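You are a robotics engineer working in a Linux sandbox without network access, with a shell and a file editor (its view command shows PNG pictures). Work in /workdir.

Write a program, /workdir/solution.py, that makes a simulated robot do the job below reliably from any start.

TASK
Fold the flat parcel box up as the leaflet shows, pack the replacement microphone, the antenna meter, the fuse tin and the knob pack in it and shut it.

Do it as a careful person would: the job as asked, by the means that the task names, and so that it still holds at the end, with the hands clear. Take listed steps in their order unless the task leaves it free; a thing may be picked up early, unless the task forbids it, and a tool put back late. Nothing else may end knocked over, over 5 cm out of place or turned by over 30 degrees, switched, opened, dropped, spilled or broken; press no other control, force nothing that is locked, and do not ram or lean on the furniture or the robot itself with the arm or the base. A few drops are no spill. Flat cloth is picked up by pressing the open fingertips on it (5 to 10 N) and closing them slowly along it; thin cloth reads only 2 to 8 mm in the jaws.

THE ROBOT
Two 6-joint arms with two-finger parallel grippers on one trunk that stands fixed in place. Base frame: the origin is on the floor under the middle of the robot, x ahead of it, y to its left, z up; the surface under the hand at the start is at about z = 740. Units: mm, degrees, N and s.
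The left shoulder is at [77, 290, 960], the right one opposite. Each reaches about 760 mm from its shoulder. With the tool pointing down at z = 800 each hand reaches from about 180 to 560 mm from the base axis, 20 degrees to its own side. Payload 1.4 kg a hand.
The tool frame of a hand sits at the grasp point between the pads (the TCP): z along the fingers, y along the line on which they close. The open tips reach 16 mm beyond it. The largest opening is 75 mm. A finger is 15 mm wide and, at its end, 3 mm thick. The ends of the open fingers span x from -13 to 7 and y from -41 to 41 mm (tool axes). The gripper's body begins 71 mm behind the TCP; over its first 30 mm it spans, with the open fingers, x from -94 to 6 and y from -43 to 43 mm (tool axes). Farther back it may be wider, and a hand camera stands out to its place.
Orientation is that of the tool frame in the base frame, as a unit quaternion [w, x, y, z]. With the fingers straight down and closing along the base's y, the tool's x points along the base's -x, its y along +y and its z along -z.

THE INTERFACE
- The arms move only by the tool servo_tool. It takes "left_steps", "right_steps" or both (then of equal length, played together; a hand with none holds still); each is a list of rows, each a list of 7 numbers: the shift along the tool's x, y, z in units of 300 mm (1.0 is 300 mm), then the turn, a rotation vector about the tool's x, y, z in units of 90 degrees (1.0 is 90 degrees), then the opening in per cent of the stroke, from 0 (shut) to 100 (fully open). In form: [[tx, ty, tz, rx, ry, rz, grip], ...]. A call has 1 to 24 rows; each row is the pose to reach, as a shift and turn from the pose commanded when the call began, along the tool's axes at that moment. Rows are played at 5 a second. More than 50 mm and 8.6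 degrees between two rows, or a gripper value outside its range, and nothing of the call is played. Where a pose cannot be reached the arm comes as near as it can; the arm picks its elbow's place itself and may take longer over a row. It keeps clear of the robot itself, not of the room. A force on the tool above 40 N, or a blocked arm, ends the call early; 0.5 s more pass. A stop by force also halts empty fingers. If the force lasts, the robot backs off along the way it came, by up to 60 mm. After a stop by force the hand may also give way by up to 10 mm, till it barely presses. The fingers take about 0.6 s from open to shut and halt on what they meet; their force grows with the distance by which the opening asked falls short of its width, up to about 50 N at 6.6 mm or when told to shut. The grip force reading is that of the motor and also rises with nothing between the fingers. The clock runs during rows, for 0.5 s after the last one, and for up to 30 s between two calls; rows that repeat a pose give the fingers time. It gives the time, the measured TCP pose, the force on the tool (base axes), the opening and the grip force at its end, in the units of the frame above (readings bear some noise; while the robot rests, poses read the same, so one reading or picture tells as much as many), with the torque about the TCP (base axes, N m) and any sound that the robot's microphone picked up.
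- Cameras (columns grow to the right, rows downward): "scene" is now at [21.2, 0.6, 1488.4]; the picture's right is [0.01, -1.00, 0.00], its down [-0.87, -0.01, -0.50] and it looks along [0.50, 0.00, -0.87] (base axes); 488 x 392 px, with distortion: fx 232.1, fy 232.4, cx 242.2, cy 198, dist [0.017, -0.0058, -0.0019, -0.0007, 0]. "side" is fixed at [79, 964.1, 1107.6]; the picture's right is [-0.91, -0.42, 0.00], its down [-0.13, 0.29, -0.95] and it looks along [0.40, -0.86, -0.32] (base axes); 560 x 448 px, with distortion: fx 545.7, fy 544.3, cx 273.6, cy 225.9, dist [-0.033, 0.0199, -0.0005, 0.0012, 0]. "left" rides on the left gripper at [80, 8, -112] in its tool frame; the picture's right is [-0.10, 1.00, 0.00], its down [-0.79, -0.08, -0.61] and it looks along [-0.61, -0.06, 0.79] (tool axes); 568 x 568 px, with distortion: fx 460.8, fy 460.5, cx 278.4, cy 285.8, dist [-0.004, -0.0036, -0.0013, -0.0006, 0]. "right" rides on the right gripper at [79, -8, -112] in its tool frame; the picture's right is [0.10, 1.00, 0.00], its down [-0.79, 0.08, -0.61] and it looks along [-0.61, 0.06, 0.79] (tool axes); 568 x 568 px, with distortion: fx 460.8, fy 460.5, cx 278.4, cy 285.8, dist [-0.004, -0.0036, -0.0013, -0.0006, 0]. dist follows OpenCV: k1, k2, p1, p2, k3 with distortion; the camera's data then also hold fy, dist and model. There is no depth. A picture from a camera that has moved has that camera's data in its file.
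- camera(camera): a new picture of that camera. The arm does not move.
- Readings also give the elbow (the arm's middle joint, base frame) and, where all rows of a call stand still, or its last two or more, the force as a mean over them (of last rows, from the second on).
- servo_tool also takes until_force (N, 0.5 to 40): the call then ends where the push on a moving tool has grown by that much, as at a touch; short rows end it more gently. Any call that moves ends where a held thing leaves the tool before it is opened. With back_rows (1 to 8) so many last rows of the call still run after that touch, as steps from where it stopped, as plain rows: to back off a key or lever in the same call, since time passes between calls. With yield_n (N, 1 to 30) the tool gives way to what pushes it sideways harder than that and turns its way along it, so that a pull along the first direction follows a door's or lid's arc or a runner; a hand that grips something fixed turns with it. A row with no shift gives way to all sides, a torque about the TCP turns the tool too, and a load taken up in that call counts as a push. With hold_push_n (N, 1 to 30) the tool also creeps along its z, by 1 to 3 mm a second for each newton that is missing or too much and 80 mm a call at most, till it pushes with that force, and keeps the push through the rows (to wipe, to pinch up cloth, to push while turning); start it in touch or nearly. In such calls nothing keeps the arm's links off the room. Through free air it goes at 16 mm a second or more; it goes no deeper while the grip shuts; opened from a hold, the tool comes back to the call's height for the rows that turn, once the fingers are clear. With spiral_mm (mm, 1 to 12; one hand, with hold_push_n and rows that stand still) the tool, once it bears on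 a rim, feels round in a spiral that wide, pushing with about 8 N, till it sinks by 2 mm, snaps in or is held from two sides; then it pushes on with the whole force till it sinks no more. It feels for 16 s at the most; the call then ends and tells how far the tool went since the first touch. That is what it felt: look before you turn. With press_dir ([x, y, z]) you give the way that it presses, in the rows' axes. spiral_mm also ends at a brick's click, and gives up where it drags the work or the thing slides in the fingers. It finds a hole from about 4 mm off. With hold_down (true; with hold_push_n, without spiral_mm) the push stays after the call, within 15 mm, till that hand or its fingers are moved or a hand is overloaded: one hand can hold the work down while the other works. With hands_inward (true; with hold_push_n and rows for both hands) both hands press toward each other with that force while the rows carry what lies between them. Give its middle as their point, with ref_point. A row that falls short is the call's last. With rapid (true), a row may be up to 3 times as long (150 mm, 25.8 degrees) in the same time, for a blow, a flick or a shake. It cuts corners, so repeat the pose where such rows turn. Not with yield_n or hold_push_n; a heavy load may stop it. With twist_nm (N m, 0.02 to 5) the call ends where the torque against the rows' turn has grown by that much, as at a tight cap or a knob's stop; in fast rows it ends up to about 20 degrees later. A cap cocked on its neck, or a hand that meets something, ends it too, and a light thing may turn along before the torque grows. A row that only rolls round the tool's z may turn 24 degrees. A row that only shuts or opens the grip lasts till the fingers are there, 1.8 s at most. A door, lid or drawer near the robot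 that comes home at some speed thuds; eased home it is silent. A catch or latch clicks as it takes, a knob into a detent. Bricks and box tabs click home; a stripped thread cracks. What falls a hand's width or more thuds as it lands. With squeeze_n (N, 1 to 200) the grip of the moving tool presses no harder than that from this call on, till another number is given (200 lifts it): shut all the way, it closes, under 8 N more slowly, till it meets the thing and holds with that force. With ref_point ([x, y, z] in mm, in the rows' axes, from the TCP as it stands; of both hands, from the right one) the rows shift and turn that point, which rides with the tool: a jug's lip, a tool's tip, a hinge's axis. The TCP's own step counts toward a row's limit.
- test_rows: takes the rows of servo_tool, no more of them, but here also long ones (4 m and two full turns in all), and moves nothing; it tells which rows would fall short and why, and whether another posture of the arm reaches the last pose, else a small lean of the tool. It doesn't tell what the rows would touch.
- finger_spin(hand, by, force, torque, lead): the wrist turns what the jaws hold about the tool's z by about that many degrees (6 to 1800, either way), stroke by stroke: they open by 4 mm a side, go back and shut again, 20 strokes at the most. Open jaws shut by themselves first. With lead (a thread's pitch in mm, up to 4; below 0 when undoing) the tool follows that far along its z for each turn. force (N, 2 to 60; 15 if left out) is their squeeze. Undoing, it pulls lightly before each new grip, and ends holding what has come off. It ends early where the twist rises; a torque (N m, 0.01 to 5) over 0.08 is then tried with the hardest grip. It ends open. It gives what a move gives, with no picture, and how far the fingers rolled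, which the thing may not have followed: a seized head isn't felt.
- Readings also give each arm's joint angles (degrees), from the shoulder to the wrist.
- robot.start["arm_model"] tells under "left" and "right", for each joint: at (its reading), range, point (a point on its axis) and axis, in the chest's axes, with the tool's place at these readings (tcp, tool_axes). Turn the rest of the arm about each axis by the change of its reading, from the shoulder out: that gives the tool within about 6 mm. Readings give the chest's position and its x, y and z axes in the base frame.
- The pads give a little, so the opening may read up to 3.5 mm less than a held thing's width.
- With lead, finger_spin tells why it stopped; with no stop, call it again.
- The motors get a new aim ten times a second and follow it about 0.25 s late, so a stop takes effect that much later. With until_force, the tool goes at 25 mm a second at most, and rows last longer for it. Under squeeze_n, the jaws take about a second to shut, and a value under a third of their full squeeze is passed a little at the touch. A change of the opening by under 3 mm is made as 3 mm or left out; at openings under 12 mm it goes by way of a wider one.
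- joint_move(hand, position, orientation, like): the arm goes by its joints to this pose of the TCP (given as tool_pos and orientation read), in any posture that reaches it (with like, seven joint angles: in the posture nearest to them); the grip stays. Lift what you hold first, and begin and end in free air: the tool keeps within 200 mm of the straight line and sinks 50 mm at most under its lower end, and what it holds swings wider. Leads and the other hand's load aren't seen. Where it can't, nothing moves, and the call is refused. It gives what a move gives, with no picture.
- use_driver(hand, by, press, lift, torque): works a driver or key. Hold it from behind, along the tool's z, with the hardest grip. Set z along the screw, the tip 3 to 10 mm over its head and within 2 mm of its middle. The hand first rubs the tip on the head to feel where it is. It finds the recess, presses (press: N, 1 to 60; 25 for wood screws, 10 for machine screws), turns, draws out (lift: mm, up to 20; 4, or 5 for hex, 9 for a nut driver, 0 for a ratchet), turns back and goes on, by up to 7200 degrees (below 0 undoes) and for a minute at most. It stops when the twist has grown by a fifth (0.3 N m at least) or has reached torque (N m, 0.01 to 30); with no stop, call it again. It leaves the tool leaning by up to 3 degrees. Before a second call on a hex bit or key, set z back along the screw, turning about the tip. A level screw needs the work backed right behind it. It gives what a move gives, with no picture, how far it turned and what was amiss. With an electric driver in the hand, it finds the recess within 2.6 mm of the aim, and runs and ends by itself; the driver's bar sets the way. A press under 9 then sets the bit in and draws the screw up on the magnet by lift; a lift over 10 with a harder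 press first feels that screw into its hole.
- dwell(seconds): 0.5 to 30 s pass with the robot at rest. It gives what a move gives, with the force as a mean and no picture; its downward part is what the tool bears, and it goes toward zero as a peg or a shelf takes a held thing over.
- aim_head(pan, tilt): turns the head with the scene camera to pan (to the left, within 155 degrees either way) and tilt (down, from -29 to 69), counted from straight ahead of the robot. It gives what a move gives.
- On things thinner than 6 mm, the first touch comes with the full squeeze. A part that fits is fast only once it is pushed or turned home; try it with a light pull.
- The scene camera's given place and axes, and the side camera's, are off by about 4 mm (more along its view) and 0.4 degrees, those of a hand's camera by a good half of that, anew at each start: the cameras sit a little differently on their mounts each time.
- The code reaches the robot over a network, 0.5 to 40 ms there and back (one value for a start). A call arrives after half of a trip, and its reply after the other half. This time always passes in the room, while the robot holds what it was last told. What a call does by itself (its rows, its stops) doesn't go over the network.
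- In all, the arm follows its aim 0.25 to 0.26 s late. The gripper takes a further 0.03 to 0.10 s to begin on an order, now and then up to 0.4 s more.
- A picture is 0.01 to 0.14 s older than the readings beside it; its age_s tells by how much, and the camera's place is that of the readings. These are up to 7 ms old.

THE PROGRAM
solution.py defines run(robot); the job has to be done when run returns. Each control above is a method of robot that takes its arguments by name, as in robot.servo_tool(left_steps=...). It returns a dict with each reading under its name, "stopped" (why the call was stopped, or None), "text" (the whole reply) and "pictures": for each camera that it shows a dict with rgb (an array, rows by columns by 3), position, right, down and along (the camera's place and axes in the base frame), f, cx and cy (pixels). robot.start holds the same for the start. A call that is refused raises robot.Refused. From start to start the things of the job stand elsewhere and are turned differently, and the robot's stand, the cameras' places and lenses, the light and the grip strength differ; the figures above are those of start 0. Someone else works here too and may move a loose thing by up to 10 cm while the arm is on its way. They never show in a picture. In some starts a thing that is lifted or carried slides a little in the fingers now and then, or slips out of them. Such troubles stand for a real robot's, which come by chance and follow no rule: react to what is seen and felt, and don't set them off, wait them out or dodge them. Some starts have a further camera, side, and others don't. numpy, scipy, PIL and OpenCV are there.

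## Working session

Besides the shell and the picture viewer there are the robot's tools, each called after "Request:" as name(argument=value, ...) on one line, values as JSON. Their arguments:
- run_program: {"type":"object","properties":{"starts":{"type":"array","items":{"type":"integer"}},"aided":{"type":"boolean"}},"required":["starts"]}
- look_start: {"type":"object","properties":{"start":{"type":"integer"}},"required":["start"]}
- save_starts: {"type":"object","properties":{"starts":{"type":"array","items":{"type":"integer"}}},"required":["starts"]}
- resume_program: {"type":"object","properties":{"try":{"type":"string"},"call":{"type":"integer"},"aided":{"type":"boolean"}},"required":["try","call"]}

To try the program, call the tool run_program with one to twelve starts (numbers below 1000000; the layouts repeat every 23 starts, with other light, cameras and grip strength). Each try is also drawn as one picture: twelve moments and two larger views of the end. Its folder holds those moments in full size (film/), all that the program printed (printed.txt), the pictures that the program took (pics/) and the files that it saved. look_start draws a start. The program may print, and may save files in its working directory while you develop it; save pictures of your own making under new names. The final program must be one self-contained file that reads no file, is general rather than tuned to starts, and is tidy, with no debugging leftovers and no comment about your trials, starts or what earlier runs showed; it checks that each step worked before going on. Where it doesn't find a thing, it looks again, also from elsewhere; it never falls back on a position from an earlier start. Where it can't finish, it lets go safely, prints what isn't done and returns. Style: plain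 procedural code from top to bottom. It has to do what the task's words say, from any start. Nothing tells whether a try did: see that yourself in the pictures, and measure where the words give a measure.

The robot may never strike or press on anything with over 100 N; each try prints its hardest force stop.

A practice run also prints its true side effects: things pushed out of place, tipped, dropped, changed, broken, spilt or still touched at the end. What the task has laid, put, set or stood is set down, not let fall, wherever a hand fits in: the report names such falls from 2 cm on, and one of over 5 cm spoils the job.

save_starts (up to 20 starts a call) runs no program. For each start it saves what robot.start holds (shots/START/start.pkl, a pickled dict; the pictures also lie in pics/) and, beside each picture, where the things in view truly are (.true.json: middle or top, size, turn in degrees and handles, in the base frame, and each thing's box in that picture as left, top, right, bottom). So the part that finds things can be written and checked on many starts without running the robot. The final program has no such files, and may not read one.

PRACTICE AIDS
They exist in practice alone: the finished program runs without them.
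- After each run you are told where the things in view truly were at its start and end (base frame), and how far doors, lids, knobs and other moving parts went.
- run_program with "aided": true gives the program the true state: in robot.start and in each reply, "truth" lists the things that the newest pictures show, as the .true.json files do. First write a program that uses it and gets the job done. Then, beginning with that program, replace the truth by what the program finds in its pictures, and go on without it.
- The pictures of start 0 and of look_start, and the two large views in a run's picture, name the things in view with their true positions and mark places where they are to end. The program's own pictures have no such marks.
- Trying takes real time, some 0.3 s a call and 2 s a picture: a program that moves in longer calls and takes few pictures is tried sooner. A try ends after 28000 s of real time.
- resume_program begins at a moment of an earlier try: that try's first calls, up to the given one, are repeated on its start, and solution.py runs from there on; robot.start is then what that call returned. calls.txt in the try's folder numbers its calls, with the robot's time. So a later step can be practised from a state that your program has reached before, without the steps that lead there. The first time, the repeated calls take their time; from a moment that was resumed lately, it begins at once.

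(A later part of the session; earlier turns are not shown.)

```bash
cd /workdir && cat src/c_see.py src/cc_track.py
```

```text
# ---------------------------------------------------------------- the box

def mirrored(half):
    return half + [(-u, v) for u, v in half[::-1]]


# Box frame: u away from the robot, v toward the lid, z up from the table.
# Each panel: its parent, a point of its crease, the crease's axis and its outline on the flat blank.
PANELS = {
    'base': (None, None, None, mirrored([(96.5, -79), (96.5, 79)])),
    'front': ('base', (0, -79), (-1, 0), mirrored([(97, -140.2), (97, -79)])),
    'top': ('front', (0, -140.2), (-1, 0), mirrored([(93.7, -146.7), (93.7, -140.2)])),
    'inner': ('top', (0, -146.7), (-1, 0), mirrored(
        [(37, -205.5), (38, -208.5), (68, -208.5), (69, -205.5), (91, -205.5), (93.5, -146.7)])),
    'back': ('base', (0, 79), (1, 0), mirrored([(97, 79), (97, 140.2)])),
    'lid': ('back', (0, 140.2), (1, 0), mirrored([(91.5, 140.2), (91.5, 288.3)])),
    'flap': ('lid', (0, 288.3), (1, 0), mirrored([(87, 288.3), (76, 341.3)])),
}
for end, e in (('near', -1), ('far', 1)):
    PANELS[end + ' side'] = ('base', (96.5 * e, 0), (0, -e),
                             [(u * e, v) for u, v in [(96.5, -75.8), (157.6, -75.8), (157.6, 75.8), (96.5, 75.8)]])
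    for wall, w in (('front', -1), ('back', 1)):
        PANELS['%s %s ear' % (end, wall)] = (end + ' side', (0, 75.8 * w), (w, 0), [
            (u * e, v * w) for u, v in [(99, 75.8), (155.5, 75.8), (155.5, 115), (145.5, 135.6), (99, 135.6)]])
    PANELS[end + ' wing'] = ('lid', (91.5 * e, 0), (0, -e), [(u * e, v) for u, v in [
        (91.5, 146.5), (102, 148), (114, 156), (128, 174), (145, 204), (145, 261), (91.5, 282)]])
BLANK = np.array(mirrored([
    (0, -205.5), (37, -205.5), (38, -208.5), (68, -208.5), (69, -205.5), (91, -205.5), (93.7, -140.2),
    (97, -140.2), (97, -135.6), (145.5, -135.6), (155.5, -115), (155.5, -75.8), (157.6, -75.8), (157.6, 75.8),
    (155.5, 75.8), (155.5, 115), (145.5, 135.6), (97, 135.6), (97, 140.2), (91.5, 140.2), (91.5, 146.5),
    (102, 148), (114, 156), (128, 174), (145, 204), (145, 261), (91.5, 282), (91.5, 288.3), (87, 288.3),
    (76, 341.3), (0, 341.3)]))
CREASES = [[(-96, -79), (96, -79)], [(-96, 79), (96, 79)], [(-96, 140.2), (96, 140.2)], [(-90, 288.3), (90, 288.3)]]
for e in (-1, 1):
    CREASES += [[(96.5 * e, -76), (96.5 * e, 76)], [(91.5 * e, 150), (91.5 * e, 280)],
                [(36 * e, -71.4), (70 * e, -71.4)]]
    for w in (-1, 1):
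        CREASES += [[(100 * e, 75.8 * w), (154 * e, 75.8 * w)], [(98.3 * e, 78 * w), (98.3 * e, 134 * w)]]
CARD = 2.7


def heading(pose=None):
    return rot(Z, (S['box'] if pose is None else pose)[2])


def way(u, v, z):
    return heading() @ [u, v, z]


def to_room(points, pose=None):
    pose = S['box'] if pose is None else pose
    return np.asarray(points, float) @ heading(pose).T + [pose[0], pose[1], TABLE]


def place(u, v, z):
    return to_room([u, v, z])


def folded(name, fold):
    """The turn and shift that bring a panel of the flat blank to its place, with the creases at these angles."""
    parent, point, axis, outline = PANELS[name]
    if parent is None:
        return np.eye(3), 1.5 * Z
    R, shift = folded(parent, fold)
    bend, point = rot([*axis, 0], fold[name]), np.r_[point, 0]
    return R @ bend, shift + R @ (point - bend @ point)


def on_panel(name, point, along, camera, **angles):
    """A tool pose given on a panel of the flat blank: its place, the fingers' direction and the camera's side."""
    R, shift = folded(name, {**S['fold'], **angles})
    return to_room(R @ point + shift), frame(heading() @ R @ along, heading() @ R @ camera)


def along_line(corners, step):
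    """Points along a line of corners on the flat blank, with the normal to the right of each."""
    points, normals = [], []
    corners = np.asarray(corners, float)
    for a, b in zip(corners[:-1], corners[1:]):
        length = np.linalg.norm(b - a)
        for s in np.arange(3, length - 2.9, step) if length >= 8 else []:
            points.append([*a + (b - a) * s / length, CARD])
            normals.append([(b - a)[1] / length, -(b - a)[0] / length, 0])
    return np.array(points), np.array(normals)


# ---------------------------------------------------------------- cameras

NAILS = np.array([[5.9, -39.2, 15], [5.9, 39.2, 15]])      # the open fingers' corners that the camera sees


def hand_mount(hand, error):
    s = SIDE[hand]
    right = unit([-.098 * s, .995, 0])
    along = unit([-.6126, -.06 * s, .7882])
    return error[:3] + [80, 8 * s, -112.3], turn(error[3:]) @ np.array([right, np.cross(along, right), along]).T


def hand_camera(hand, q, arm=None):
    """True place and axes of a hand's camera at the joint readings q."""
    arm = arm or ARM[hand]
    p, R = forward(hand, q + arm['offset'])[:2]
    spot, axes = hand_mount(hand, arm['mount'])
    return p + arm['shift'] + R @ spot, R @ axes


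def nudged(camera, by):
    """A camera shifted and turned about a point near the fingertips."""
    p, C = camera
    R = turn(by[3:])
    return p + 140 * (C[:, 2] - R @ C[:, 2]) + by[:3], R @ C


def project(picture, points, camera=None):
    p, C = camera or picture['camera']
    local = (points - p) @ C
    depth = np.maximum(local[..., 2], 1.)
    x, y = np.clip(local[..., 0] / depth, -2, 2), np.clip(local[..., 1] / depth, -2, 2)
    k1, k2, p1, p2, k3 = picture['dist']
    r2 = x * x + y * y
    bulge = 1 + r2 * (k1 + r2 * (k2 + r2 * k3))
    return np.stack([picture['f'] * (x * bulge + 2 * p1 * x * y + p2 * (r2 + 2 * x * x)) + picture['cx'],
                     picture['fy'] * (y * bulge + p1 * (r2 + 2 * y * y) + 2 * p2 * x * y) + picture['cy']], -1)


def prepare(picture, name, arms):
    """A picture with its camera's true place, its colours and the parts of it that the robot hides."""
    rgb = gaussian_filter(picture['rgb'].astype(np.float32), (.8, .8, 0))
    light = rgb.mean(-1)
    axes = np.array([picture['right'], picture['down'], picture['along']]).T
    picture = dict(picture, name=name, arms=arms, smooth=rgb, light=np.log(light + 5),
                   brown=(rgb[..., 0] - rgb[..., 2]) / (light + 15),
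                   camera=hand_camera(name, arms[name][0]) if name in SIDE else (np.array(picture['position']), axes))
    picture['hidden'] = covered(picture)
    size = .25 if name in SIDE else 1
    picture['card'] = cv2.resize(card_mask(picture), None, fx=size, fy=size, interpolation=cv2.INTER_AREA)
    return picture


def photo(name):
    picture = call('camera', camera=name)['pictures'][name]
    return prepare(picture, name, {hand: (joints(hand), opening(hand)) for hand in SIDE})


def sample(image, pixels):
    return map_coordinates(image, [pixels[..., 1], pixels[..., 0]], order=1, mode='nearest')


def in_view(picture, pixels, border=6):
    return ((pixels > border) & (pixels < np.array(picture['light'].shape[::-1]) - 1 - border)).all(-1)


def card_mask(picture):
    """+1 where the picture shows card, -1 where it shows something else, 0 where the fingers hide it."""
    return np.where(picture['hidden'] > 0, 0, np.where(picture['brown'] > .33, 1, -1)).astype(np.float32)


def overhead(picture, image, xs, ys, height=0.):
    """An image redrawn as seen from above, one pixel for each of the places xs by ys."""
    grid = np.stack(np.meshgrid(xs, ys, [TABLE + height], indexing='ij'), -1)[:, :, 0]
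    pixels = project(picture, grid).astype(np.float32)
    return cv2.remap(image, pixels[..., 0], pixels[..., 1], cv2.INTER_LINEAR)


def match_blank(picture, yaws):
    """The pose at which the blank's outline best covers the card in a picture, and the share covered."""
    xs, ys = np.arange(-300, 1200, 4.), np.arange(-900, 1300, 4.)
    seen = overhead(picture, card_mask(picture), xs, ys, CARD)
    best = (-np.inf, None)
    for yaw in yaws:
        shape = np.zeros((191, 191), np.uint8)
        corners = (BLANK @ rot(Z, yaw)[:2, :2].T)[:, ::-1] / 4 + 95
        cv2.fillPoly(shape, [np.round(corners).astype(np.int32)], 1)
        pattern = 2. * shape - cv2.dilate(shape, np.ones((11, 11)))
        score = cv2.matchTemplate(seen, pattern.astype(np.float32), cv2.TM_CCORR) / shape.sum()
        i, j = np.unravel_index(score.argmax(), score.shape)
        best = max(best, (score[i, j], (xs[i + 95], ys[j + 95], yaw)), key=lambda pair: pair[0])
    return np.array(best[1], float), best[0]


def find_marks(picture, camera, points, normals, reach, line):
    """Search across the blank's rim (or, with line, its creases) for where the picture shows it."""
    at = project(picture, points, camera)
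    tangent = project(picture, points + np.cross(Z, normals), camera) - at
    tangent /= np.linalg.norm(tangent, axis=1, keepdims=True) + 1e-9
    across = tangent[:, ::-1] * [1, -1]
    across *= np.sign(((project(picture, points + normals, camera) - at) * across).sum(1, keepdims=True))
    s = np.arange(-reach - 6, reach + 6.1, .5)
    strip = (at[:, None, None] + across[:, None, None] * s[:, None, None]
             + tangent[:, None, None] * np.arange(-3, 3.1, 1.5)[:, None])
    if line:
        strength = gaussian_filter1d(sample(picture['light'], strip).mean(-1), 5, order=2) / .0003
    else:
        card = picture['brown'] * np.exp(picture['light'] / 2)
        strength = -gaussian_filter1d(sample(card, strip).mean(-1), 2, order=1) / .12
    strength[sample(picture['hidden'], strip).any(-1)] = 0
    strength[:, :12] = strength[:, -12:] = 0
    k = (strength * np.exp(-.5 * (s / reach) ** 2)).argmax(1)
    before, peak, after = (strength[np.arange(len(k)), k + i] for i in (-1, 0, 1))
    good = in_view(picture, at) & (peak > 1) & (np.minimum(before, after) > 0)
    shift = s[k] + np.clip((after - before) / np.maximum(2 * peak - before - after, 1e-6), -2, 2) / 4
    return good, at + across * shift[:, None], across * (.6 if line else 1)


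def blank_marks(picture, camera, pose, reach):
    """Points of the flat blank, the pixels where they are seen and the direction in which that is known."""
    groups = [along_line(BLANK, 4)]
    if reach <= 12 and picture['name'] in SIDE:
        groups.append([np.vstack(part) for part in zip(*(along_line(line, 6) for line in CREASES))])
    found = []
    for line, (points, normals) in enumerate(groups):
        good, pixels, across = find_marks(picture, camera, to_room(points, pose), normals @ heading(pose).T, reach, line)
        found.append((points[good], pixels[good], across[good]))
    return [np.vstack(part) for part in zip(*found)]


def misfit(picture, camera, pose, marks):
    points, pixels, across = marks
    return ((project(picture, to_room(points, pose), camera) - pixels) * across).sum(1)


def fit_view(picture, pose):
    """Marks of the flat blank in a hand's picture whose camera may be some degrees off, or None."""
    weights = picture['card']
    rim = to_room(along_line(BLANK, 4)[0], pose)
    trials = []
    for spin in range(-9, 10, 3):
        camera = nudged(picture['camera'], np.r_[0, 0, 0, picture['camera'][1][:, 2] * spin])
        shape = np.zeros(np.array(weights.shape) + 48, np.uint8)
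        cv2.fillPoly(shape, [np.round(project(picture, rim, camera) / 4 + 24).astype(np.int32)], 1)
        score = cv2.matchTemplate(shape.astype(np.float32), weights, cv2.TM_CCORR)
        trials.append((score.max(), spin, np.array(np.unravel_index(score.argmax(), score.shape)) - 24))
    _, spin, shift = max(trials, key=lambda trial: trial[0])
    p, C = picture['camera']
    tilt = C @ [-np.degrees(4 * shift[0] / picture['f']), np.degrees(4 * shift[1] / picture['f']), spin]
    by = np.r_[140 * (turn(tilt) @ C[:, 2] - C[:, 2]), tilt]
    for reach in (24, 16, 12, 8, 5, 4):
        marks = blank_marks(picture, nudged(picture['camera'], by), pose, reach)
        by = least_squares(lambda x: np.r_[misfit(picture, nudged(picture['camera'], x), pose, marks),
                                           x[:3] / 10, x[3:] / 4],
                           by, loss='cauchy', f_scale=max(.7, reach / 6)).x
    errors = np.abs(misfit(picture, nudged(picture['camera'], by), pose, marks))
    return marks if len(errors) > 90 and np.median(errors) < .5 else None


def find_nails(hand, pictures):
    """The pixels of the open fingers' corners, from several pictures with changing background."""
    if len(pictures) < 4:
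        return None
    light = np.percentile([picture['smooth'].mean(-1) for picture in pictures], 70, axis=0)
    seen = []
    for x, y in project(pictures[0], NAILS, hand_mount(hand, np.zeros(6))).astype(int):
        patch = cv2.resize(light[y - 30:y + 40, x - 30:x + 30], None, fx=4, fy=4, interpolation=cv2.INTER_CUBIC)
        dark, bright = np.percentile(patch, 5), np.median(patch[:20])
        rows, columns = np.nonzero(patch < (dark + bright) / 2)
        if bright < 2 * dark or rows.min() < 8:
            return None
        top = rows <= rows.min() + 10
        seen.append([x - 30.4 + columns[top].mean() / 4, y - 30.4 + rows.min() / 4])
    return hand, pictures[0], np.array(seen)


def calibrate(hands, views):
    """Fit the joints' offsets, the arms' places, the cameras' mounts and the blank's pose to the views."""
    spread = np.r_[[1.] * 3, [3.] * 3, 12, 2.5, 8, [1.5] * 3, [.25] * 3]

    nails = [find_nails(hand, [picture for picture, marks in views if picture['name'] == hand]) for hand in hands]
    nails = [found for found in nails if found]

    def unpack(x):
        return {hand: dict(offset=y[:6], shift=y[6:9], mount=y[9:])
                for hand, y in zip(hands, x[3:].reshape(-1, 15))}

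    def errors(x):
        arms = unpack(x)
        parts = [misfit(picture, hand_camera(picture['name'], picture['arms'][picture['name']][0], arms[picture['name']]), x[:3], marks)
                 for picture, marks in views if picture['name'] in hands]
        parts += [8 * (project(picture, NAILS, hand_mount(hand, arms[hand]['mount'])) - seen).ravel()
                  for hand, picture, seen in nails]
        known = np.r_[(x[:3] - S['first seen']) / [6, 6, 1], (x[3:].reshape(-1, 15) / spread).ravel()]
        return np.r_[np.concatenate(parts) / 8, known]

    x = np.r_[S['box'], np.concatenate([ARM[hand][key] for hand in hands for key in ('offset', 'shift', 'mount')])]
    x = least_squares(errors, x, loss='soft_l1').x
    S['box'] = x[:3]
    for hand, values in unpack(x).items():
        ARM[hand].update(values)
    return np.median(np.abs(errors(x))) * 8



# ---------------------------------------------------------------- following the box as it is folded

NAMES = list(PANELS)
CUT, CREASE, SLOT = range(3)


def outline_marks():
    """Points on the panels' edges: panel, kind, place on the flat blank and outward normal."""
    rows = [(0, SLOT, u * e, -71.4, 0, 1) for u in range(40, 68, 6) for e in (-1, 1)]
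    for index, (name, (parent, point, axis, outline)) in enumerate(PANELS.items()):
        corners = np.array(outline, float)
        hinges = [(other, np.array(panel[1]), np.array(panel[2])) for other, panel in PANELS.items()
                  if name in (other, panel[0]) and panel[0]]
        for a, b in zip(corners, np.roll(corners, -1, 0)):
            length = np.linalg.norm(b - a)
            normal = np.array([b[1] - a[1], a[0] - b[0]]) / max(length, 1e-9)
            normal *= np.sign(cv2.contourArea(corners.astype(np.float32), True))
            for share in (np.arange(int(length / 6)) + .5) / max(int(length / 6), 1) if length > 9 else []:
                p = a + (b - a) * share
                on = [other for other, at, axis in hinges if abs((p - at) @ axis[::-1]) < .1
                      and cv2.pointPolygonTest(np.array(PANELS[other][3], np.float32), tuple(p), True) > -.2]
                if on in ([], [name]):
                    rows.append((index, CREASE if on else CUT, *p, *normal))
    rows = np.array(rows)
    level = np.zeros((len(rows), 1))
    return rows[:, 0].astype(int), rows[:, 1], np.c_[rows[:, 2:4], level], np.c_[rows[:, 4:], level]


MARK_PANEL, MARK_KIND, MARK_POINT, MARK_NORMAL = outline_marks()
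STENCILS = [cv2.fillPoly(np.zeros((700, 700), np.uint8), [np.round(np.array(panel[3]) + 350).astype(np.int32)], 1)
            for panel in PANELS.values()]


def panel_frames(pose, fold):
    """For every panel, the turn and shift from the flat blank to its place in the room."""
    frames = {'base': (heading(pose), to_room(1.5 * Z, pose))}
    for name, (parent, point, axis, outline) in list(PANELS.items())[1:]:
        R, shift = frames[parent]
        bend, point = turn(np.r_[axis, 0] * fold[name]), np.r_[point, 0]
        frames[name] = R @ bend, shift + R @ (point - bend @ point)
    return [np.array(part) for part in zip(*frames.values())]


def lay(frames, panels, points, shifted=True):
    return np.einsum('nij,nj->ni', frames[0][panels], points) + shifted * frames[1][panels]


def covered(picture):
    """Where the robot's own hands and arms hide the room in a picture."""
    mask = np.zeros(picture['light'].shape, np.uint8)
    for hand, (q, gap) in picture['arms'].items():
        if hand == picture['name']:
            mount = hand_mount(hand, ARM[hand]['mount'])
            finger = [(17, -7, 3), (-20, -36, 9), (-54, -62, 23), (-72, -62, 23)]
            for s in (-1, 1):
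                for pair in zip(finger[:-1], finger[1:]):
                    corners = [(x, s * (gap / 2 + y), z) for z, back, thick in pair for x in (7, back) for y in (0, thick)]
                    cv2.fillConvexPoly(mask, cv2.convexHull(project(picture, np.array(corners), mount).astype(np.int32)), 1)
            mask[int(picture['cy']) + 134:] = 1
        else:
            middles, radii = balls(hand, q + ARM[hand]['offset'], gap)
            middles = middles + ARM[hand]['shift']
            depths = (middles - picture['camera'][0]) @ picture['camera'][1][:, 2]
            for at, radius, depth in zip(project(picture, middles).astype(int), radii, depths):
                if depth > 40:
                    cv2.circle(mask, tuple(at.tolist()), int((radius + 5) * picture['f'] / depth), 1, -1)
    return cv2.dilate(mask, np.ones((9, 9) if picture['name'] in SIDE else (3, 3)))


def visible_marks(picture, camera, frames, fold, chosen):
    """Of the chosen marks, those in sight: their numbers, places on the blank, pixels, directions and looks."""
    index = np.nonzero(chosen)[0]
    panels, kinds, outward = MARK_PANEL[index], MARK_KIND[index], MARK_NORMAL[index]
    eyes = np.einsum('nji,nj->ni', frames[0], camera[0] - frames[1])
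    faces = np.sign(eyes[:, 2])
    parents = np.array([NAMES.index(panel[0] or 'base') for panel in PANELS.values()])[panels]
    half = np.radians([fold.get(name, 0.) for name in NAMES])[panels, None] / 2
    inside = (faces[panels] > 0) & (faces[parents] > 0)
    crease = kinds == CREASE
    flat = crease & (np.abs(half[:, 0]) < .1) & (faces[panels] == faces[parents])
    bisector = np.cos(half) * Z - np.sin(half) * outward
    offset = np.where(crease[:, None], bisector * np.where(inside[:, None], 1 / np.cos(np.minimum(half, 1)), -1),
                      faces[panels, None] * Z)
    points = MARK_POINT[index] + 1.5 * offset
    places = lay(frames, panels, points)
    rays = np.einsum('mji,nj->mni', frames[0], places - camera[0])
    share = -eyes[:, 2, None] / np.where(np.abs(rays[..., 2]) < 1e-6, 1e-6, rays[..., 2])
    hits = np.clip(eyes[:, None, :2] + share[..., None] * rays[..., :2] + 350.5, 0, 699).astype(int)
    hidden = np.zeros(len(index), bool)
    for panel, stencil in enumerate(STENCILS):
        hidden |= ((stencil[hits[panel, :, 1], hits[panel, :, 0]] > 0) & (share[panel] > 0) & (panels != panel)
                   & ((1 - share[panel]) * np.linalg.norm(rays[panel], axis=1) > 1) & ~(crease & (parents == panel)))
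    at = project(picture, places, camera)
    tangent = project(picture, lay(frames, panels, points + np.cross(Z, outward)), camera) - at
    scale = np.linalg.norm(tangent, axis=1, keepdims=True) + 1e-9
    across = tangent[:, ::-1] * [1, -1] / scale
    away = np.where((crease & ~flat)[:, None], -bisector, outward)
    across *= np.sign(((project(picture, lay(frames, panels, points + away), camera) - at) * across).sum(1) + 1e-9)[:, None]
    band = ((project(picture, lay(frames, panels, points - 3 * offset), camera) - at) * across).sum(1)
    keep = ~hidden & in_view(picture, at) & (sample(picture['hidden'], at) == 0) & ((places - camera[0]) @ camera[1][:, 2] > 30)
    parts = dict(index=index, points=points, at=at, across=across, band=np.maximum(band, 0) * (kinds == CUT),
                 line=flat | (kinds == SLOT), rim=(kinds == CUT) | (crease & (faces[panels] != faces[parents])),
                 length=3 * scale[:, 0])
    return {key: part[keep] for key, part in parts.items()}


def profiles(picture, marks, reach):
    """How much the picture looks like each mark's edge, at every half pixel across it."""
    s = np.arange(-reach - 5, reach + 5.1, .5)
    along = marks['across'][:, ::-1] * [1, -1] * np.clip(marks['length'], 1.5, 8)[:, None]
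    strip = (marks['at'][:, None, None] + marks['across'][:, None, None] * s[:, None, None]
             + along[:, None, None] * np.linspace(-1, 1, 5)[:, None])
    outer = strip + (marks['across'] * marks['band'][:, None])[:, None, None]
    slope = lambda key, pixels: gaussian_filter1d(sample(picture[key], pixels).mean(-1), 1.5, order=1) * 2
    step = (np.tanh(np.abs(slope('light', strip)) / .08) + np.tanh(np.abs(slope('light', outer)) / .08)) / 2
    rim = np.tanh(np.maximum(-slope('brown', outer), 0) / .08)
    line = np.tanh(np.maximum(gaussian_filter1d(sample(picture['light'], strip).mean(-1), 4, order=2), 0) / .0012)
    score = np.where(marks['line'][:, None], .7 * line, .7 * step + rim * marks['rim'][:, None]) - .25
    score[sample(picture['hidden'], strip[:, :, 2]) > 0] = 0
    return s[10:-10], score[:, 10:-10]


RIMS = [np.c_[points, np.zeros(len(points))] for points in (
    np.vstack([np.linspace(a, b, int(np.linalg.norm(np.subtract(b, a)) / 15) + 1, endpoint=False)
               for a, b in zip(panel[3], panel[3][1:] + panel[3][:1])]) for panel in PANELS.values())]


def moved_by(creases):
    """Which marks lie on panels that these creases move."""
    def hangs(name):
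        return name in creases or (name != 'base' and hangs(PANELS[name][0]))
    return np.array([hangs(name) for name in NAMES])[MARK_PANEL]


def likeness(picture, camera, pose, fold, chosen, weight):
    """How well the box, so placed and folded, explains the edges and the card's colour in a picture."""
    frames = panel_frames(pose, fold)
    marks = visible_marks(picture, camera, frames, fold, chosen)
    score = 0.
    if len(marks['at']):
        s, found = profiles(picture, marks, 4 if picture['name'] in SIDE else 1)
        found = ((found + .25) * np.exp(-.5 * (s / s[-1]) ** 2)).max(1)
        score = weight * np.where(MARK_KIND[marks['index']] == CUT, np.interp(found, (.15, .55, 1.4), (-1.5, 0, 1)),
                                  np.interp(found, (.05, .28, 1.2), (-1, 0, 1))).sum()
    shrink = len(picture['card']) / len(picture['light'])
    shape = np.zeros(picture['card'].shape, np.uint8)
    for R, shift, rim in zip(*frames, RIMS):
        pixels = (project(picture, rim @ R.T + shift, camera) + .5) * shrink - .5
        cv2.fillPoly(shape, [np.round(pixels * 8).astype(np.int32)], 1, shift=3)
    return score + (.15 if shrink < 1 else .3) * picture['card'][shape > 0].sum()


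def shift_box(picture, pose, fold, chosen, spread):
    """The pose within some spread of the given one at which most of the box's edges fall on the picture's."""
    camera, frames = picture['camera'], panel_frames(pose, fold)
    marks = visible_marks(picture, camera, frames, fold, chosen)
    if len(marks['at']) < 12:
        return pose
    places = lay(frames, MARK_PANEL[marks['index']], marks['points'])
    middle = places.mean(0)
    slopes = np.array([((project(picture, places + step, camera) - marks['at']) * marks['across']).sum(1)
                       for step in (X, Y, np.radians(np.cross(Z, places - middle)))])
    steps = np.linspace(-2.5, 2.5, 31) * spread
    trials = np.stack(np.meshgrid(steps, steps, steps[::3] / 5), -1).reshape(-1, 3)
    s, found = profiles(picture, marks, int(min(np.abs(trials @ slopes).max(), 80)) + 2)
    found = gaussian_filter1d(found, max(1., np.abs(slopes[:2]).mean() * spread / 4))
    cells = np.clip(np.round((trials @ slopes - s[0]) * 2).astype(int), 0, len(s) - 1)
    score = found[np.arange(len(found)), cells].sum(1) - ((trials * [1, 1, 5] / spread) ** 2).sum(1)
    dx, dy, spin = trials[score.argmax()]
    return np.r_[(rot(Z, spin) @ (to_room(0 * Z, pose) - middle) + middle)[:2] + [dx, dy], pose[2] + spin]


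def scan_creases(picture, camera, pose, fold, ranges):
    """The angles within these ranges that fit best. A crease and the one that hangs on it are tried together."""
    fold = dict(fold)
    for name in [name for name in NAMES if name in ranges]:
        group = [name] + [other for other in ranges if (name, other) in (('back', 'lid'), ('front', 'inner'))]
        chosen = moved_by(group)
        spans = [ranges[key] for key in group]
        for count in (9, 7, 7) if len(group) > 1 else (int(np.ptp(spans) / 2) + 3, 5):
            grids = [np.linspace(*span, count) for span in spans]
            trials = np.stack(np.meshgrid(*grids), -1).reshape(-1, len(group))
            if len(group) > 1 and name == 'back':
                trials[:, 1] -= trials[:, 0] - trials[:, 0].mean()
            weight = min(1., 2.5 / (grids[0][1] - grids[0][0])) ** 2
            scores = [likeness(picture, camera, pose, {**fold, **dict(zip(group, trial))}, chosen, weight)
                      - 1e-3 * np.abs(trial - [fold[key] for key in group]).sum() for trial in trials]
            best = trials[np.argmax(scores)]
            spans = [(angle - 1.3 * (grid[1] - grid[0]), angle + 1.3 * (grid[1] - grid[0])) for angle, grid in zip(best, grids)]
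        fold.update(zip(group, best))
    return fold


def fit_box(picture, pose, fold, ranges, spread):
    """Fit the box's pose and its creases' angles to a picture."""
    loose = [name for name in NAMES if name in ranges or (abs(fold.get(name, 0)) > 5 and name not in ('top', 'inner'))]
    before = np.r_[pose, 0, 0, 0, [fold[name] for name in loose]]
    doubt = np.r_[spread, spread, spread / 5, 2, .6, .6, [np.ptp(ranges[name]) / 3 if name in ranges else 1.5 for name in loose]]
    unpack = lambda x: (nudged(picture['camera'], np.r_[0, 0, x[3:6], 0]), x[:3], {**fold, **dict(zip(loose, x[6:]))})
    x = before.copy()
    x[:3] = shift_box(picture, pose, fold, ~moved_by(ranges), spread)
    scale = 1. if picture['name'] in SIDE else .4
    for attempt in range(2):
        angles = scan_creases(picture, *unpack(x), ranges)
        x[6:] = [angles[name] for name in loose]
        for reach in 7 * scale, 4 * scale, 3 * scale:
            camera, at, angles = unpack(x)
            marks = visible_marks(picture, camera, panel_frames(at, angles), angles, MARK_PANEL >= 0)
            if len(marks['at']) < 10:
                return None
            s, found = profiles(picture, marks, round(reach))
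            k = (found * np.exp(-.5 * (s / reach) ** 2)).argmax(1)
            strength = np.clip(found[np.arange(len(k)), k], 0, 1)
            seen = marks['at'] + marks['across'] * s[k, None]

            def errors(x):
                camera, at, angles = unpack(x)
                places = lay(panel_frames(at, angles), MARK_PANEL[marks['index']], marks['points'])
                misses = ((project(picture, places, camera) - seen) * marks['across']).sum(1) / scale / 1.5
                return np.r_[np.arcsinh(misses) * np.sqrt(strength) / 2, (x - before) / doubt]

            fit = least_squares(errors, x, max_nfev=8)
            x = fit.x
    camera, at, angles = unpack(x)
    matched = found[:, np.abs(s) <= 2 * scale].max(1) > .15
    unsure = np.sqrt(np.diag(np.linalg.inv(fit.jac.T @ fit.jac)))
    shares = {name: matched[moved_by([name])[marks['index']]] for name in ranges}
    return dict(pose=at, fold=angles, camera=camera, lift=x[3], share=matched.mean(), count=matched.sum(),
                unsure=dict(zip(loose, unsure[6:]), pose=unsure[:2].max()),
                shares={name: part.sum() / max(len(part), 6) for name, part in shares.items()})
```

```bash
cd /workdir && cat src/cd_things.py src/d_survey.py
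```

```text
# ---------------------------------------------------------------- the table, the leaflet and the things to pack

def oblong(start, end, half):
    return [(start, -half), (end, -half), (end, half), (start, half)]


# Each thing: its length, width and height, the outline of its body and that of a pale patch on its top.
ITEMS = {
    'fuse tin': ((58, 38, 18), oblong(-29, 29, 19), None),
    'knob pack': ((66, 40, 20), oblong(-33, 33, 20), None),
    'microphone': ((78, 48, 24), [(-38.5, -11), (-31, -18.2), (24, -22.5), (33, -18.5), (38.5, -10), (38.5, 10),
                                  (33, 18.5), (24, 22.5), (-31, 18.2), (-38.5, 11)], oblong(3, 29, 17)),
    'antenna meter': ((86, 44, 22), oblong(-35, 35, 22), oblong(0, 31, 18)),
}
DARK = ['microphone', 'antenna meter']


def find_table(picture):
    """The x of the table's near edge and the y of its right edge."""
    tint = np.log(picture['smooth'] + 8)

    def edge(xs, ys, axis, share):
        slope = gaussian_filter1d(overhead(picture, tint, xs, ys), 1, axis=axis, order=1)
        strength = np.linalg.norm(np.median(slope, axis=1 - axis), axis=1)
        return (xs, ys)[axis][np.argmax(strength >= share * strength.max())]

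    x, y = S['box'][:2]
    right = edge(np.arange(x - 120, x + 260, 3.), np.arange(y - 330, y - 650, -3.), 1, .8)
    return edge(np.arange(x - 90, 140, -3.), np.arange(right + 10, y - 170, 3.), 0, .3), right


def find_leaflet(picture):
    """The two ends of the leaflet's foot, the right one first, or None."""
    xs, ys = np.arange(S['box'][0] + 100, 1000, 3.), np.arange(-250, 800, 3.)
    pale = overhead(picture, picture['smooth'].min(-1) * (picture['hidden'] == 0), xs, ys)
    white = cv2.morphologyEx((pale > .72 * np.percentile(pale, 97)).astype(np.uint8), cv2.MORPH_CLOSE, np.ones((5, 5)))
    count, labels, stats = cv2.connectedComponentsWithStats(white)[:3]
    if count < 2 or stats[1:, 4].max() < 1500:
        return None
    sheet = labels == 1 + stats[1:, 4].argmax()
    rim = np.c_[xs[sheet.argmax(0)], ys][sheet.any(0)]
    trials = [(np.abs(rim[:, 0] - x - slope * (rim[:, 1] - y)) < 5)
              for x, y in rim[::4] for slope in np.arange(-.4, .41, .02)]
    foot = rim[max(trials, key=np.sum)]
    line = np.polyfit(foot[:, 1], foot[:, 0], 1)
    return np.array([[np.polyval(line, y), y] for y in (foot[0, 1], foot[-1, 1])])


def corners_of(name, pose, margin=0.):
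    """The eight corners of a thing that lies on the table."""
    length, width, height = ITEMS[name][0]
    return to_room([[*corner, z] for z in (0, height)
                    for corner in oblong(-length / 2 - margin, length / 2 + margin, width / 2 + margin)], pose)


def blot(picture, mask, points):
    cv2.fillConvexPoly(mask, cv2.convexHull(np.round(project(picture, points)).astype(np.int32)), 1)


def box_shape(picture, margin=5):
    """Where the box is in a picture."""
    mask = np.zeros(picture['light'].shape, np.uint8)
    for R, shift, rim in zip(*panel_frames(S['box'], S['fold']), RIMS):
        blot(picture, mask, rim @ R.T + shift)
    return cv2.dilate(mask, np.ones((margin, margin)))


def colours(picture, name, skip):
    """The picture's colours against the table's, and how much each pixel has those of a thing."""
    tint = np.log(picture['smooth'] + 12)
    grey = (skip == 0) & (np.ptp(tint, axis=-1) < .3)
    tint -= np.median(tint[grey], axis=0) if grey.any() else 0
    red, green, blue = np.moveaxis(tint, -1, 0)
    reds, yellows, cards = np.clip([(red - green - .35) / .3, (green - blue - .45) / .2, (red - blue - .3) / .15], 0, 1)
    dark = .4 * np.clip(np.abs(green) / .4, 0, 1) * (1 - cards) - cards
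    hue = {'fuse tin': reds - yellows, 'knob pack': yellows - reds}.get(name, dark)
    return np.dstack([tint, hue * (1 - skip)]).astype(np.float32)


def rim_of(outline):
    """Points along a closed outline, with their outward normals."""
    points, normals = along_line(outline + outline[:1], 4)
    return points * [1, 1, 0], normals


def match_item(picture, name, centre, reach, yaws, skip, floor=0.):
    """The pose within reach of a place at which a thing's edges and colours best fit a picture, and how well."""
    (length, width, height), outline, patch = ITEMS[name]
    step = 1. if picture['name'] in SIDE else 2.
    count, border = 2 * int(reach / step) + 1, int(48 / step)
    span = (np.arange(count + 2 * border) - count // 2 - border) * step
    layers, bins = colours(picture, name, skip), np.radians(np.arange(0, 360, 15))
    edges, rises = {}, []
    for z in floor, floor + height:
        view = overhead(picture, layers, centre[0] + span, centre[1] + span, z)
        seen = overhead(picture, 1 - skip.astype(np.float32), centre[0] + span, centre[1] + span, z) > .99
        down, right = (cv2.Sobel(view[..., :3], -1, axis, 1 - axis) / 4 for axis in (0, 1))
        slopes = [down * np.cos(angle) + right * np.sin(angle) for angle in bins[:12]]
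        sizes = np.linalg.norm(slopes, axis=-1)
        contrast = np.maximum(sizes - .7 * np.roll(sizes, 6, 0), 0)
        edges[z] = np.where(seen, contrast / (contrast + .25), .08)
    rises = np.sign(np.sum(slopes, axis=-1)) * edges[z]

    def gather(images, points, normals):
        cells = np.round(points[:, :2] / step).astype(int) + border
        kinds = np.round(np.degrees(np.arctan2(normals[:, 1], normals[:, 0])) / 15).astype(int) % len(images)
        return sum(images[k][i:i + count, j:j + count] for k, (i, j) in zip(kinds, cells))

    eye = picture['camera'][0] - np.r_[centre[:2], TABLE]
    inside = np.array([[u, v, 0] for u in np.linspace(-.38, .38, 7) * length for v in np.linspace(-.35, .35, 4) * width])
    falls, best = np.r_[-rises, rises], (-np.inf, None)
    for yaw in yaws:
        R = rot(Z, yaw)
        points, normals = (part @ R.T for part in rim_of(outline))
        facing = ((eye - points) * normals).sum(1) > 0
        score = (gather(edges[z], points, normals) + gather(edges[floor], points[facing], normals[facing])) / (len(points) + facing.sum())
        if patch:
            points, normals = (part @ R.T for part in rim_of(patch))
            score = .6 * score + .4 * gather(falls, points, normals) / len(points)
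        score = score + .5 * gather([view[..., 3]], inside @ R.T, inside) / len(inside)
        cell = np.unravel_index(score.argmax(), score.shape)
        best = max(best, (score[cell], np.r_[centre[:2] + span[border:][list(cell)], yaw]), key=lambda pair: pair[0])
    return best[1], best[0]


def fit_item(picture, name, centre, reach, skip, floor=0.):
    pose, score = match_item(picture, name, centre, reach, range(0, 360 if name in DARK else 180, 6), skip, floor)
    return match_item(picture, name, pose, 6, pose[2] + np.arange(-5, 6), skip, floor)


def spot_items(picture, names):
    """Where the scene camera sees these things on the table."""
    near, right = S['table']
    inside = np.zeros(picture['light'].shape, np.uint8)
    blot(picture, inside, np.array([[x, y, TABLE + z] for x in (near + 6, 760) for y in (right + 6, 300) for z in (0, 20)]))
    skip = (1 - inside) | picture['hidden'] | box_shape(picture)
    blot(picture, skip, leaflet_points(15))
    found, names = {}, list(names)
    for name in set(S['items']) - set(names):
        blot(picture, skip, corners_of(name, S['items'][name], 4))
    while names:
        rivals = [name for name in names if name not in DARK][:1] or names
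        fits = {name: fit_item(picture, name, np.array([(near + 760) / 2, right + 250]), 280, skip) for name in rivals}
        name = max(fits, key=lambda name: fits[name][1])
        print('   spot', name, fits[name][0], round(fits[name][1], 2))
        if fits[name][1] > (.42 if name in DARK else .62):
            found[name] = fits[name][0]
            blot(picture, skip, corners_of(name, found[name], 4))
        names.remove(name)
    return found


def leaflet_points(margin=0.):
    """Points on the leaflet, which leans back from its foot."""
    a, b = np.c_[S['leaflet'], [TABLE, TABLE]]
    along = unit(b - a)
    slope = np.cross(along, Z) * np.cos(np.radians(55)) + Z * np.sin(np.radians(55))
    return np.vstack([np.linspace(a - margin * along, b + margin * along, 22) + s * slope
                      for s in np.linspace(-margin, 310 + margin, 16)])


# ---------------------------------------------------------------- keeping clear

def spread_over(outline, step):
    """Points on and within an outline."""
    corners = np.array(outline, np.float32)
    rim = [np.linspace(a, b, int(np.linalg.norm(b - a) / step) + 1, endpoint=False)
           for a, b in zip(corners, np.roll(corners, -1, 0))]
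    us, vs = (np.arange(low, high, step, dtype=float) for low, high in zip(corners.min(0), corners.max(0)))
    inside = [(u, v) for u in us for v in vs if cv2.pointPolygonTest(corners, (u, v), True) > step / 2]
    points = np.vstack(rim + [np.reshape(inside, (-1, 2))])
    return np.c_[points, np.zeros(len(points))]


SHEETS = [spread_over(panel[3], 10) for panel in PANELS.values()]
TOPS = {name: spread_over(oblong(-length / 2, length / 2, width / 2), 6) + height * Z
        for name, ((length, width, height), outline, patch) in ITEMS.items()}


def in_box(pose):
    """A thing's pose in the box's frame."""
    return np.r_[(heading().T @ np.r_[pose[:2] - S['box'][:2], 0])[:2], pose[2] - S['box'][2]]


def floor_under(pose):
    return 3. * (np.abs(in_box(pose)[:2]) < [96, 79]).all()


def obstacles(without=None):
    """Points on the box, the leaflet and the things to pack."""
    parts = [points @ R.T + shift for R, shift, points in zip(*panel_frames(S['box'], S['fold']), SHEETS)]
    parts += [to_room(TOPS[name] + floor_under(pose) * Z, pose) for name, pose in S['items'].items() if name != without]
    points = np.vstack(parts + [leaflet_points()])
    return points[points[:, 2] > TABLE + 8]


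def hand_room(p, R, gap, points):
    """The room between a hand, with its fingertips at p, and some points or the table."""
    x, y, z = ((points - p) @ R + TIP).T
    y = np.abs(y)
    thick, back = np.interp(-z, (-16, 20, 54), (3, 10, 24)), np.interp(-z, (-16, 20, 54), (-6, -36, -62))
    parts = [(z - 16, -72 - z, x - 6.5, .75 * (back - x), gap / 2 - y, y - gap / 2 - thick),
             (z + 75, -190 - z, x - 11, -98 - x, y - 47), (z + 94, -140 - z, x - 104, -x, y - 34)]
    hull = (HULL[HULL[:, 2] < 0] - TIP) @ R.T + p
    return min(min(np.max(part, axis=0).min() for part in parts), hull[:, 2].min() - TABLE - 4)


def stand_room(hand, q, gap=75):
    """The room between a hand, as it truly is and as it is read, and the slab that the arms stand on."""
    rings = [(-6, 3, 16), (-36, 10, -20), (-64, 18, -40), (-92, 26, -58), (-94, 43 - gap / 2, -100)]
    hull = [(x, s * (gap / 2 + y), z) for back, y, z in rings for x in (back, 7) for s in (-1, 1)]
    hull += [(98, s * 26, z) for s in (-1, 1) for z in (-105, -140)]
    points = np.vstack([hull @ R.T + p for p, R in (true_pose(hand, q), forward(hand, q)[:2])])
    return np.linalg.norm(np.maximum(np.abs(points - [0, 0, 823]) - [160, 425, 37], 0), axis=1).min()


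def room_at(hand, p, R, point=TIP, gap=75):
    """Degrees left at the joints, or millimetres to spare between the hand and the robot's stand, at a pose."""
    q, room = solve(hand, p - R @ point, R)
    return room if room < -10 else min(room, stand_room(hand, q, gap) - 14)


def clearance(hand, q, gap, things, other):
    """The room between an arm and the table, the things on it, the robot's stand and the other arm's balls."""
    middles, radii = balls(hand, q + ARM[hand]['offset'], gap)
    middles = middles + ARM[hand]['shift']
    arms = np.linalg.norm(middles[:, None] - other[0], axis=2) - radii[:, None] - other[1]
    return min((things.query(middles)[0] - radii).min(), (middles[:, 2] - radii).min() - TABLE - 15,
               stand_room(hand, q, gap), arms.min() + 5)


def travel(hand, p, R, gap=None, point=TIP):
    """Swing to a pose in free air, by the shortest of some ways that keeps clear of everything."""
    start, goal = ARM[hand]['q'], nearest(hand, p, R, point)
    ARM[hand].update(lead=(ARM[hand]['lead'] + FRICTION) / 2, sag=ARM[hand]['sag'] / 2)
    things, wide, known = cKDTree(obstacles()), max(opening(hand), gap or 0), {}
    idle, = set(SIDE) - {hand}
    middles, radii = balls(idle, ARM[idle]['q'] + ARM[idle]['offset'], opening(idle))

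    def lifted(q):
        at, axes = true_pose(hand, q)
        ways = [(0, 35), (35, 0), (0, 80), (70, 30), (0, 140), (60, 110), (0, 210)]
        found = [solve(hand, at - back * axes[:, 2] + up * Z, axes)[0] for back, up in ways]
        return [q] + [np.clip(q, LIMITS[:, 0] + 3, LIMITS[:, 1] - 3) for q in found]

    def leg(a, b):
        key = (a.tobytes(), b.tobytes())
        if key not in known:
            count = int(np.abs((b - a) * [2, 2, 2, 1, 1, .5]).max() / 6) + 2
            known[key] = min(clearance(hand, q, wide, things, (middles + ARM[idle]['shift'], radii))
                             for q in np.linspace(a, b, count))
        return known[key]

    wanted = min(28., leg(start, start) - 1, leg(goal, goal) - 1)
    ways = [[start, a, b, goal] for a in lifted(start) for b in lifted(goal)]
    ways.sort(key=lambda stops: np.abs(np.diff(stops, axis=0)[:, :5]).sum())
    best = (-np.inf, None)
    for stops in ways:
        room = min(leg(stops[0], stops[1]), leg(stops[2], stops[3]), wanted)
        if room > best[0]:
            far = np.abs(stops[1] - stops[2]).max() > 12
            room = min(room, leg(stops[1], stops[2]) - far * (28 - wanted))
            best = max(best, (room, stops), key=lambda pair: pair[0])
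        if best[0] >= wanted:
            break
    if best[0] < min(wanted - 3, 10): print('   travel', hand, 'wanted %d got %d' % (wanted, best[0]))
    rows = []
    for a, b in zip(best[1][:-1], best[1][1:]):
        if a is not b:
            rows += sweep_joints(hand, b, None if a is start and b is not goal else gap)
            rows += rows[-1:] if b is not goal else []
    return play({hand: rows})


def leaning(hand, p, spin=0., pitch=0., roll=0.):
    """Tool axes at p: pointing down, pitched away from the shoulder, rolled and spun about the fingers."""
    azimuth = np.degrees(np.arctan2(p[1] - 300 * SIDE[hand], p[0] - 60))
    return rot(Z, azimuth) @ rot(Y, -pitch) @ rot(X, roll) @ rot(Z, spin) @ DOWN


def rest_pose(hand):
    p = np.array([250., 470 * SIDE[hand], 920])
    return p, leaning(hand, p)


def park(hand):
    if np.linalg.norm(where(hand) - rest_pose(hand)[0]) > 30:
        travel(hand, *rest_pose(hand), 75)


def viewpoint(hand, target, spin, pitch, roll, distance=250):
    """A reachable tool pose, clear of everything, from which the hand's camera sees the target."""
    points = obstacles()
    for more in (0, 10, 20, 30, 40, -10):
        R = leaning(hand, target, spin, pitch + more, roll)
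        for back in range(distance, distance + 130, 20):
            p = target - R @ (unit([-.42, 0, .91]) * back + [80, 0, -112] - TIP)
            low = p[2] - 38 * abs(R[2, 1])
            if low > TABLE + 60 and hand_room(p, R, 75, points) > 25 and room_at(hand, p, R) > 6:
                return p, R
    return None


# ---------------------------------------------------------------- looking round

def find_blank():
    """Find the flat box, the table's edges and the leaflet with the scene camera."""
    for pan in (15, 35, -5):
        call('aim_head', pan=pan, tilt=62)
        picture = photo('scene')
        pose, share = match_blank(picture, range(-90, 91, 3))
        if share > .5:
            for reach in (4, 3, 2):
                marks = blank_marks(picture, picture['camera'], pose, reach)
                pose = least_squares(lambda x: misfit(picture, picture['camera'], x, marks), pose,
                                     loss='cauchy', f_scale=.4).x
            S['box'] = S['first seen'] = pose
            S.update(table=find_table(picture), leaflet=find_leaflet(picture), pan=pan)
            if S['leaflet'] is not None:
                return
    raise GiveUp('the flat box and its leaflet were not found')


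def find_items(names):
    """Find these things with the scene camera, turning the head if need be."""
    for hand in SIDE:
        park(hand)
    before = {name: S['items'].pop(name) for name in names if name in S['items']}
    for pan in (S['pan'], S['pan'] - 25, S['pan'] - 45):
        call('aim_head', pan=pan, tilt=62)
        S['items'].update(spot_items(photo('scene'), [name for name in names if name not in S['items']]))
        if set(names) <= set(S['items']):
            break
    S['items'].update({name: pose for name, pose in before.items()
                       if name in S['items'] and np.linalg.norm((S['items'][name] - pose)[:2]) < 22})
    call('aim_head', pan=S['pan'], tilt=62)
    return set(names) <= set(S['items'])


VIEWS = {       # place looked at (u, v), then spin, pitch and roll of the hand
    'left': [(-40, 130, 0, 0, 0), (30, 140, -80, 0, 0), (-60, -70, -80, -20, 0), (40, -110, 0, 20, -25),
             (-40, -110, 80, 0, 0), (40, 110, 80, 35, 0), (40, 120, 0, 15, 25), (0, -120, 0, 0, 0),
             (0, 200, 40, 10, 0), (-20, -100, -40, 10, 0)],
    'right': [(0, -140, 0, 0, 0), (-40, -120, 75, 20, 0), (0, -90, 0, 45, 20), (30, -120, -75, 20, 0),
              (0, -120, 0, 25, -25), (-30, -110, 40, 45, -15), (-20, -130, -40, 10, 0), (0, -100, -30, 40, 0),
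              (20, -130, 30, 15, 15)],
}


def learn_arms():
    """The readings are some degrees off: find the true joint angles from pictures of the flat blank."""
    views, done = [], []
    for hand in SIDE:
        count = 0
        for u, v, *angles in VIEWS[hand]:
            pose = viewpoint(hand, place(u, v, 0), *angles)
            if pose is None or count == 7:
                continue
            travel(hand, *pose, 75)
            settle(hand, within=3)
            picture = photo(hand)
            marks = fit_view(picture, S['box'])
            if marks:
                views.append((picture, marks))
                count += 1
                error = calibrate(done + [hand], views)
        park(hand)
        print(hand, count, count and round(error, 2), ARM[hand]['offset'], ARM[hand]['shift'])
        if count < 4 or error > 2:
            return False
        done.append(hand)
    return True


def survey():
    play({hand: sweep_joints(hand, nearest(hand, *rest_pose(hand), TIP), 75) for hand in SIDE})
    for _ in range(3):
        find_blank()
        if learn_arms() and np.linalg.norm(match_blank(photo('scene'), [S['box'][2]])[0] - S['box']) < 15:
            return
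        for arm in ARM.values():
            arm.update(offset=np.zeros(6), shift=np.zeros(3), mount=np.zeros(6))
    raise GiveUp('the arms could not be calibrated')


def look(camera, ranges=None, spread=5., picture=None):
    """Bring the box's pose and some of its creases' angles up to date. Tells whether the picture showed them."""
    picture, ranges = picture or photo(camera), ranges or {}
    for name, pose in S['items'].items():
        blot(picture, picture['hidden'], corners_of(name, pose, 3))
    for wide in (spread, 2.5 * spread):
        fit = fit_box(picture, S['box'], S['fold'], ranges, wide)
        seen(camera, fit, ranges)
        if fit and fit['share'] > .55 and fit['count'] >= 25:
            sure = [name for name in ranges if fit['unsure'][name] < 3 and fit['shares'][name] > .4]
            S['box'] = fit['pose']
            S['fold'].update({name: fit['fold'][name] for name in sure})
            return len(sure) == len(ranges)
    return False


def inspect(hand, ranges):
    """Measure the box and some of its creases, from elsewhere if need be. Tells whether the hand stayed put."""
    if look(hand, ranges):
        return True
    index = NAMES.index(next(iter(ranges), 'base'))
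    for spin, roll in (0, 0), (70, 0), (-70, 0), (0, 25), (0, -25):
        R, shift = (part[index] for part in panel_frames(S['box'], S['fold']))
        pose = viewpoint(hand, R @ SHEETS[index].mean(0) + shift, spin, 10, roll, 290)
        if pose and arm_gap({**{other: ARM[other]['q'] for other in SIDE}, hand: nearest(hand, *pose, TIP)},
                            dict.fromkeys(SIDE, 75)) > 15:
            travel(hand, *pose, 75)
            settle(hand, within=4)
            if look(hand, ranges, 10):
                return False
    park(hand)
    if not look('scene', ranges, 20):
        raise GiveUp('the box was lost from sight')
    return False


def approach(hand, pose, back, gap, ranges):
    """Bring a hand to some way behind a pose on the box, and look from there where that pose truly is."""
    sure = False
    for _ in range(4):
        p, R = pose()
        travel(hand, p - back * R[:, 2], R, gap)
        settle(hand, within=3)
        if sure:
            break
        sure = not inspect(hand, ranges)
        if not sure and np.linalg.norm(pose()[0] - p) < 12:
            break
    return pose()
```

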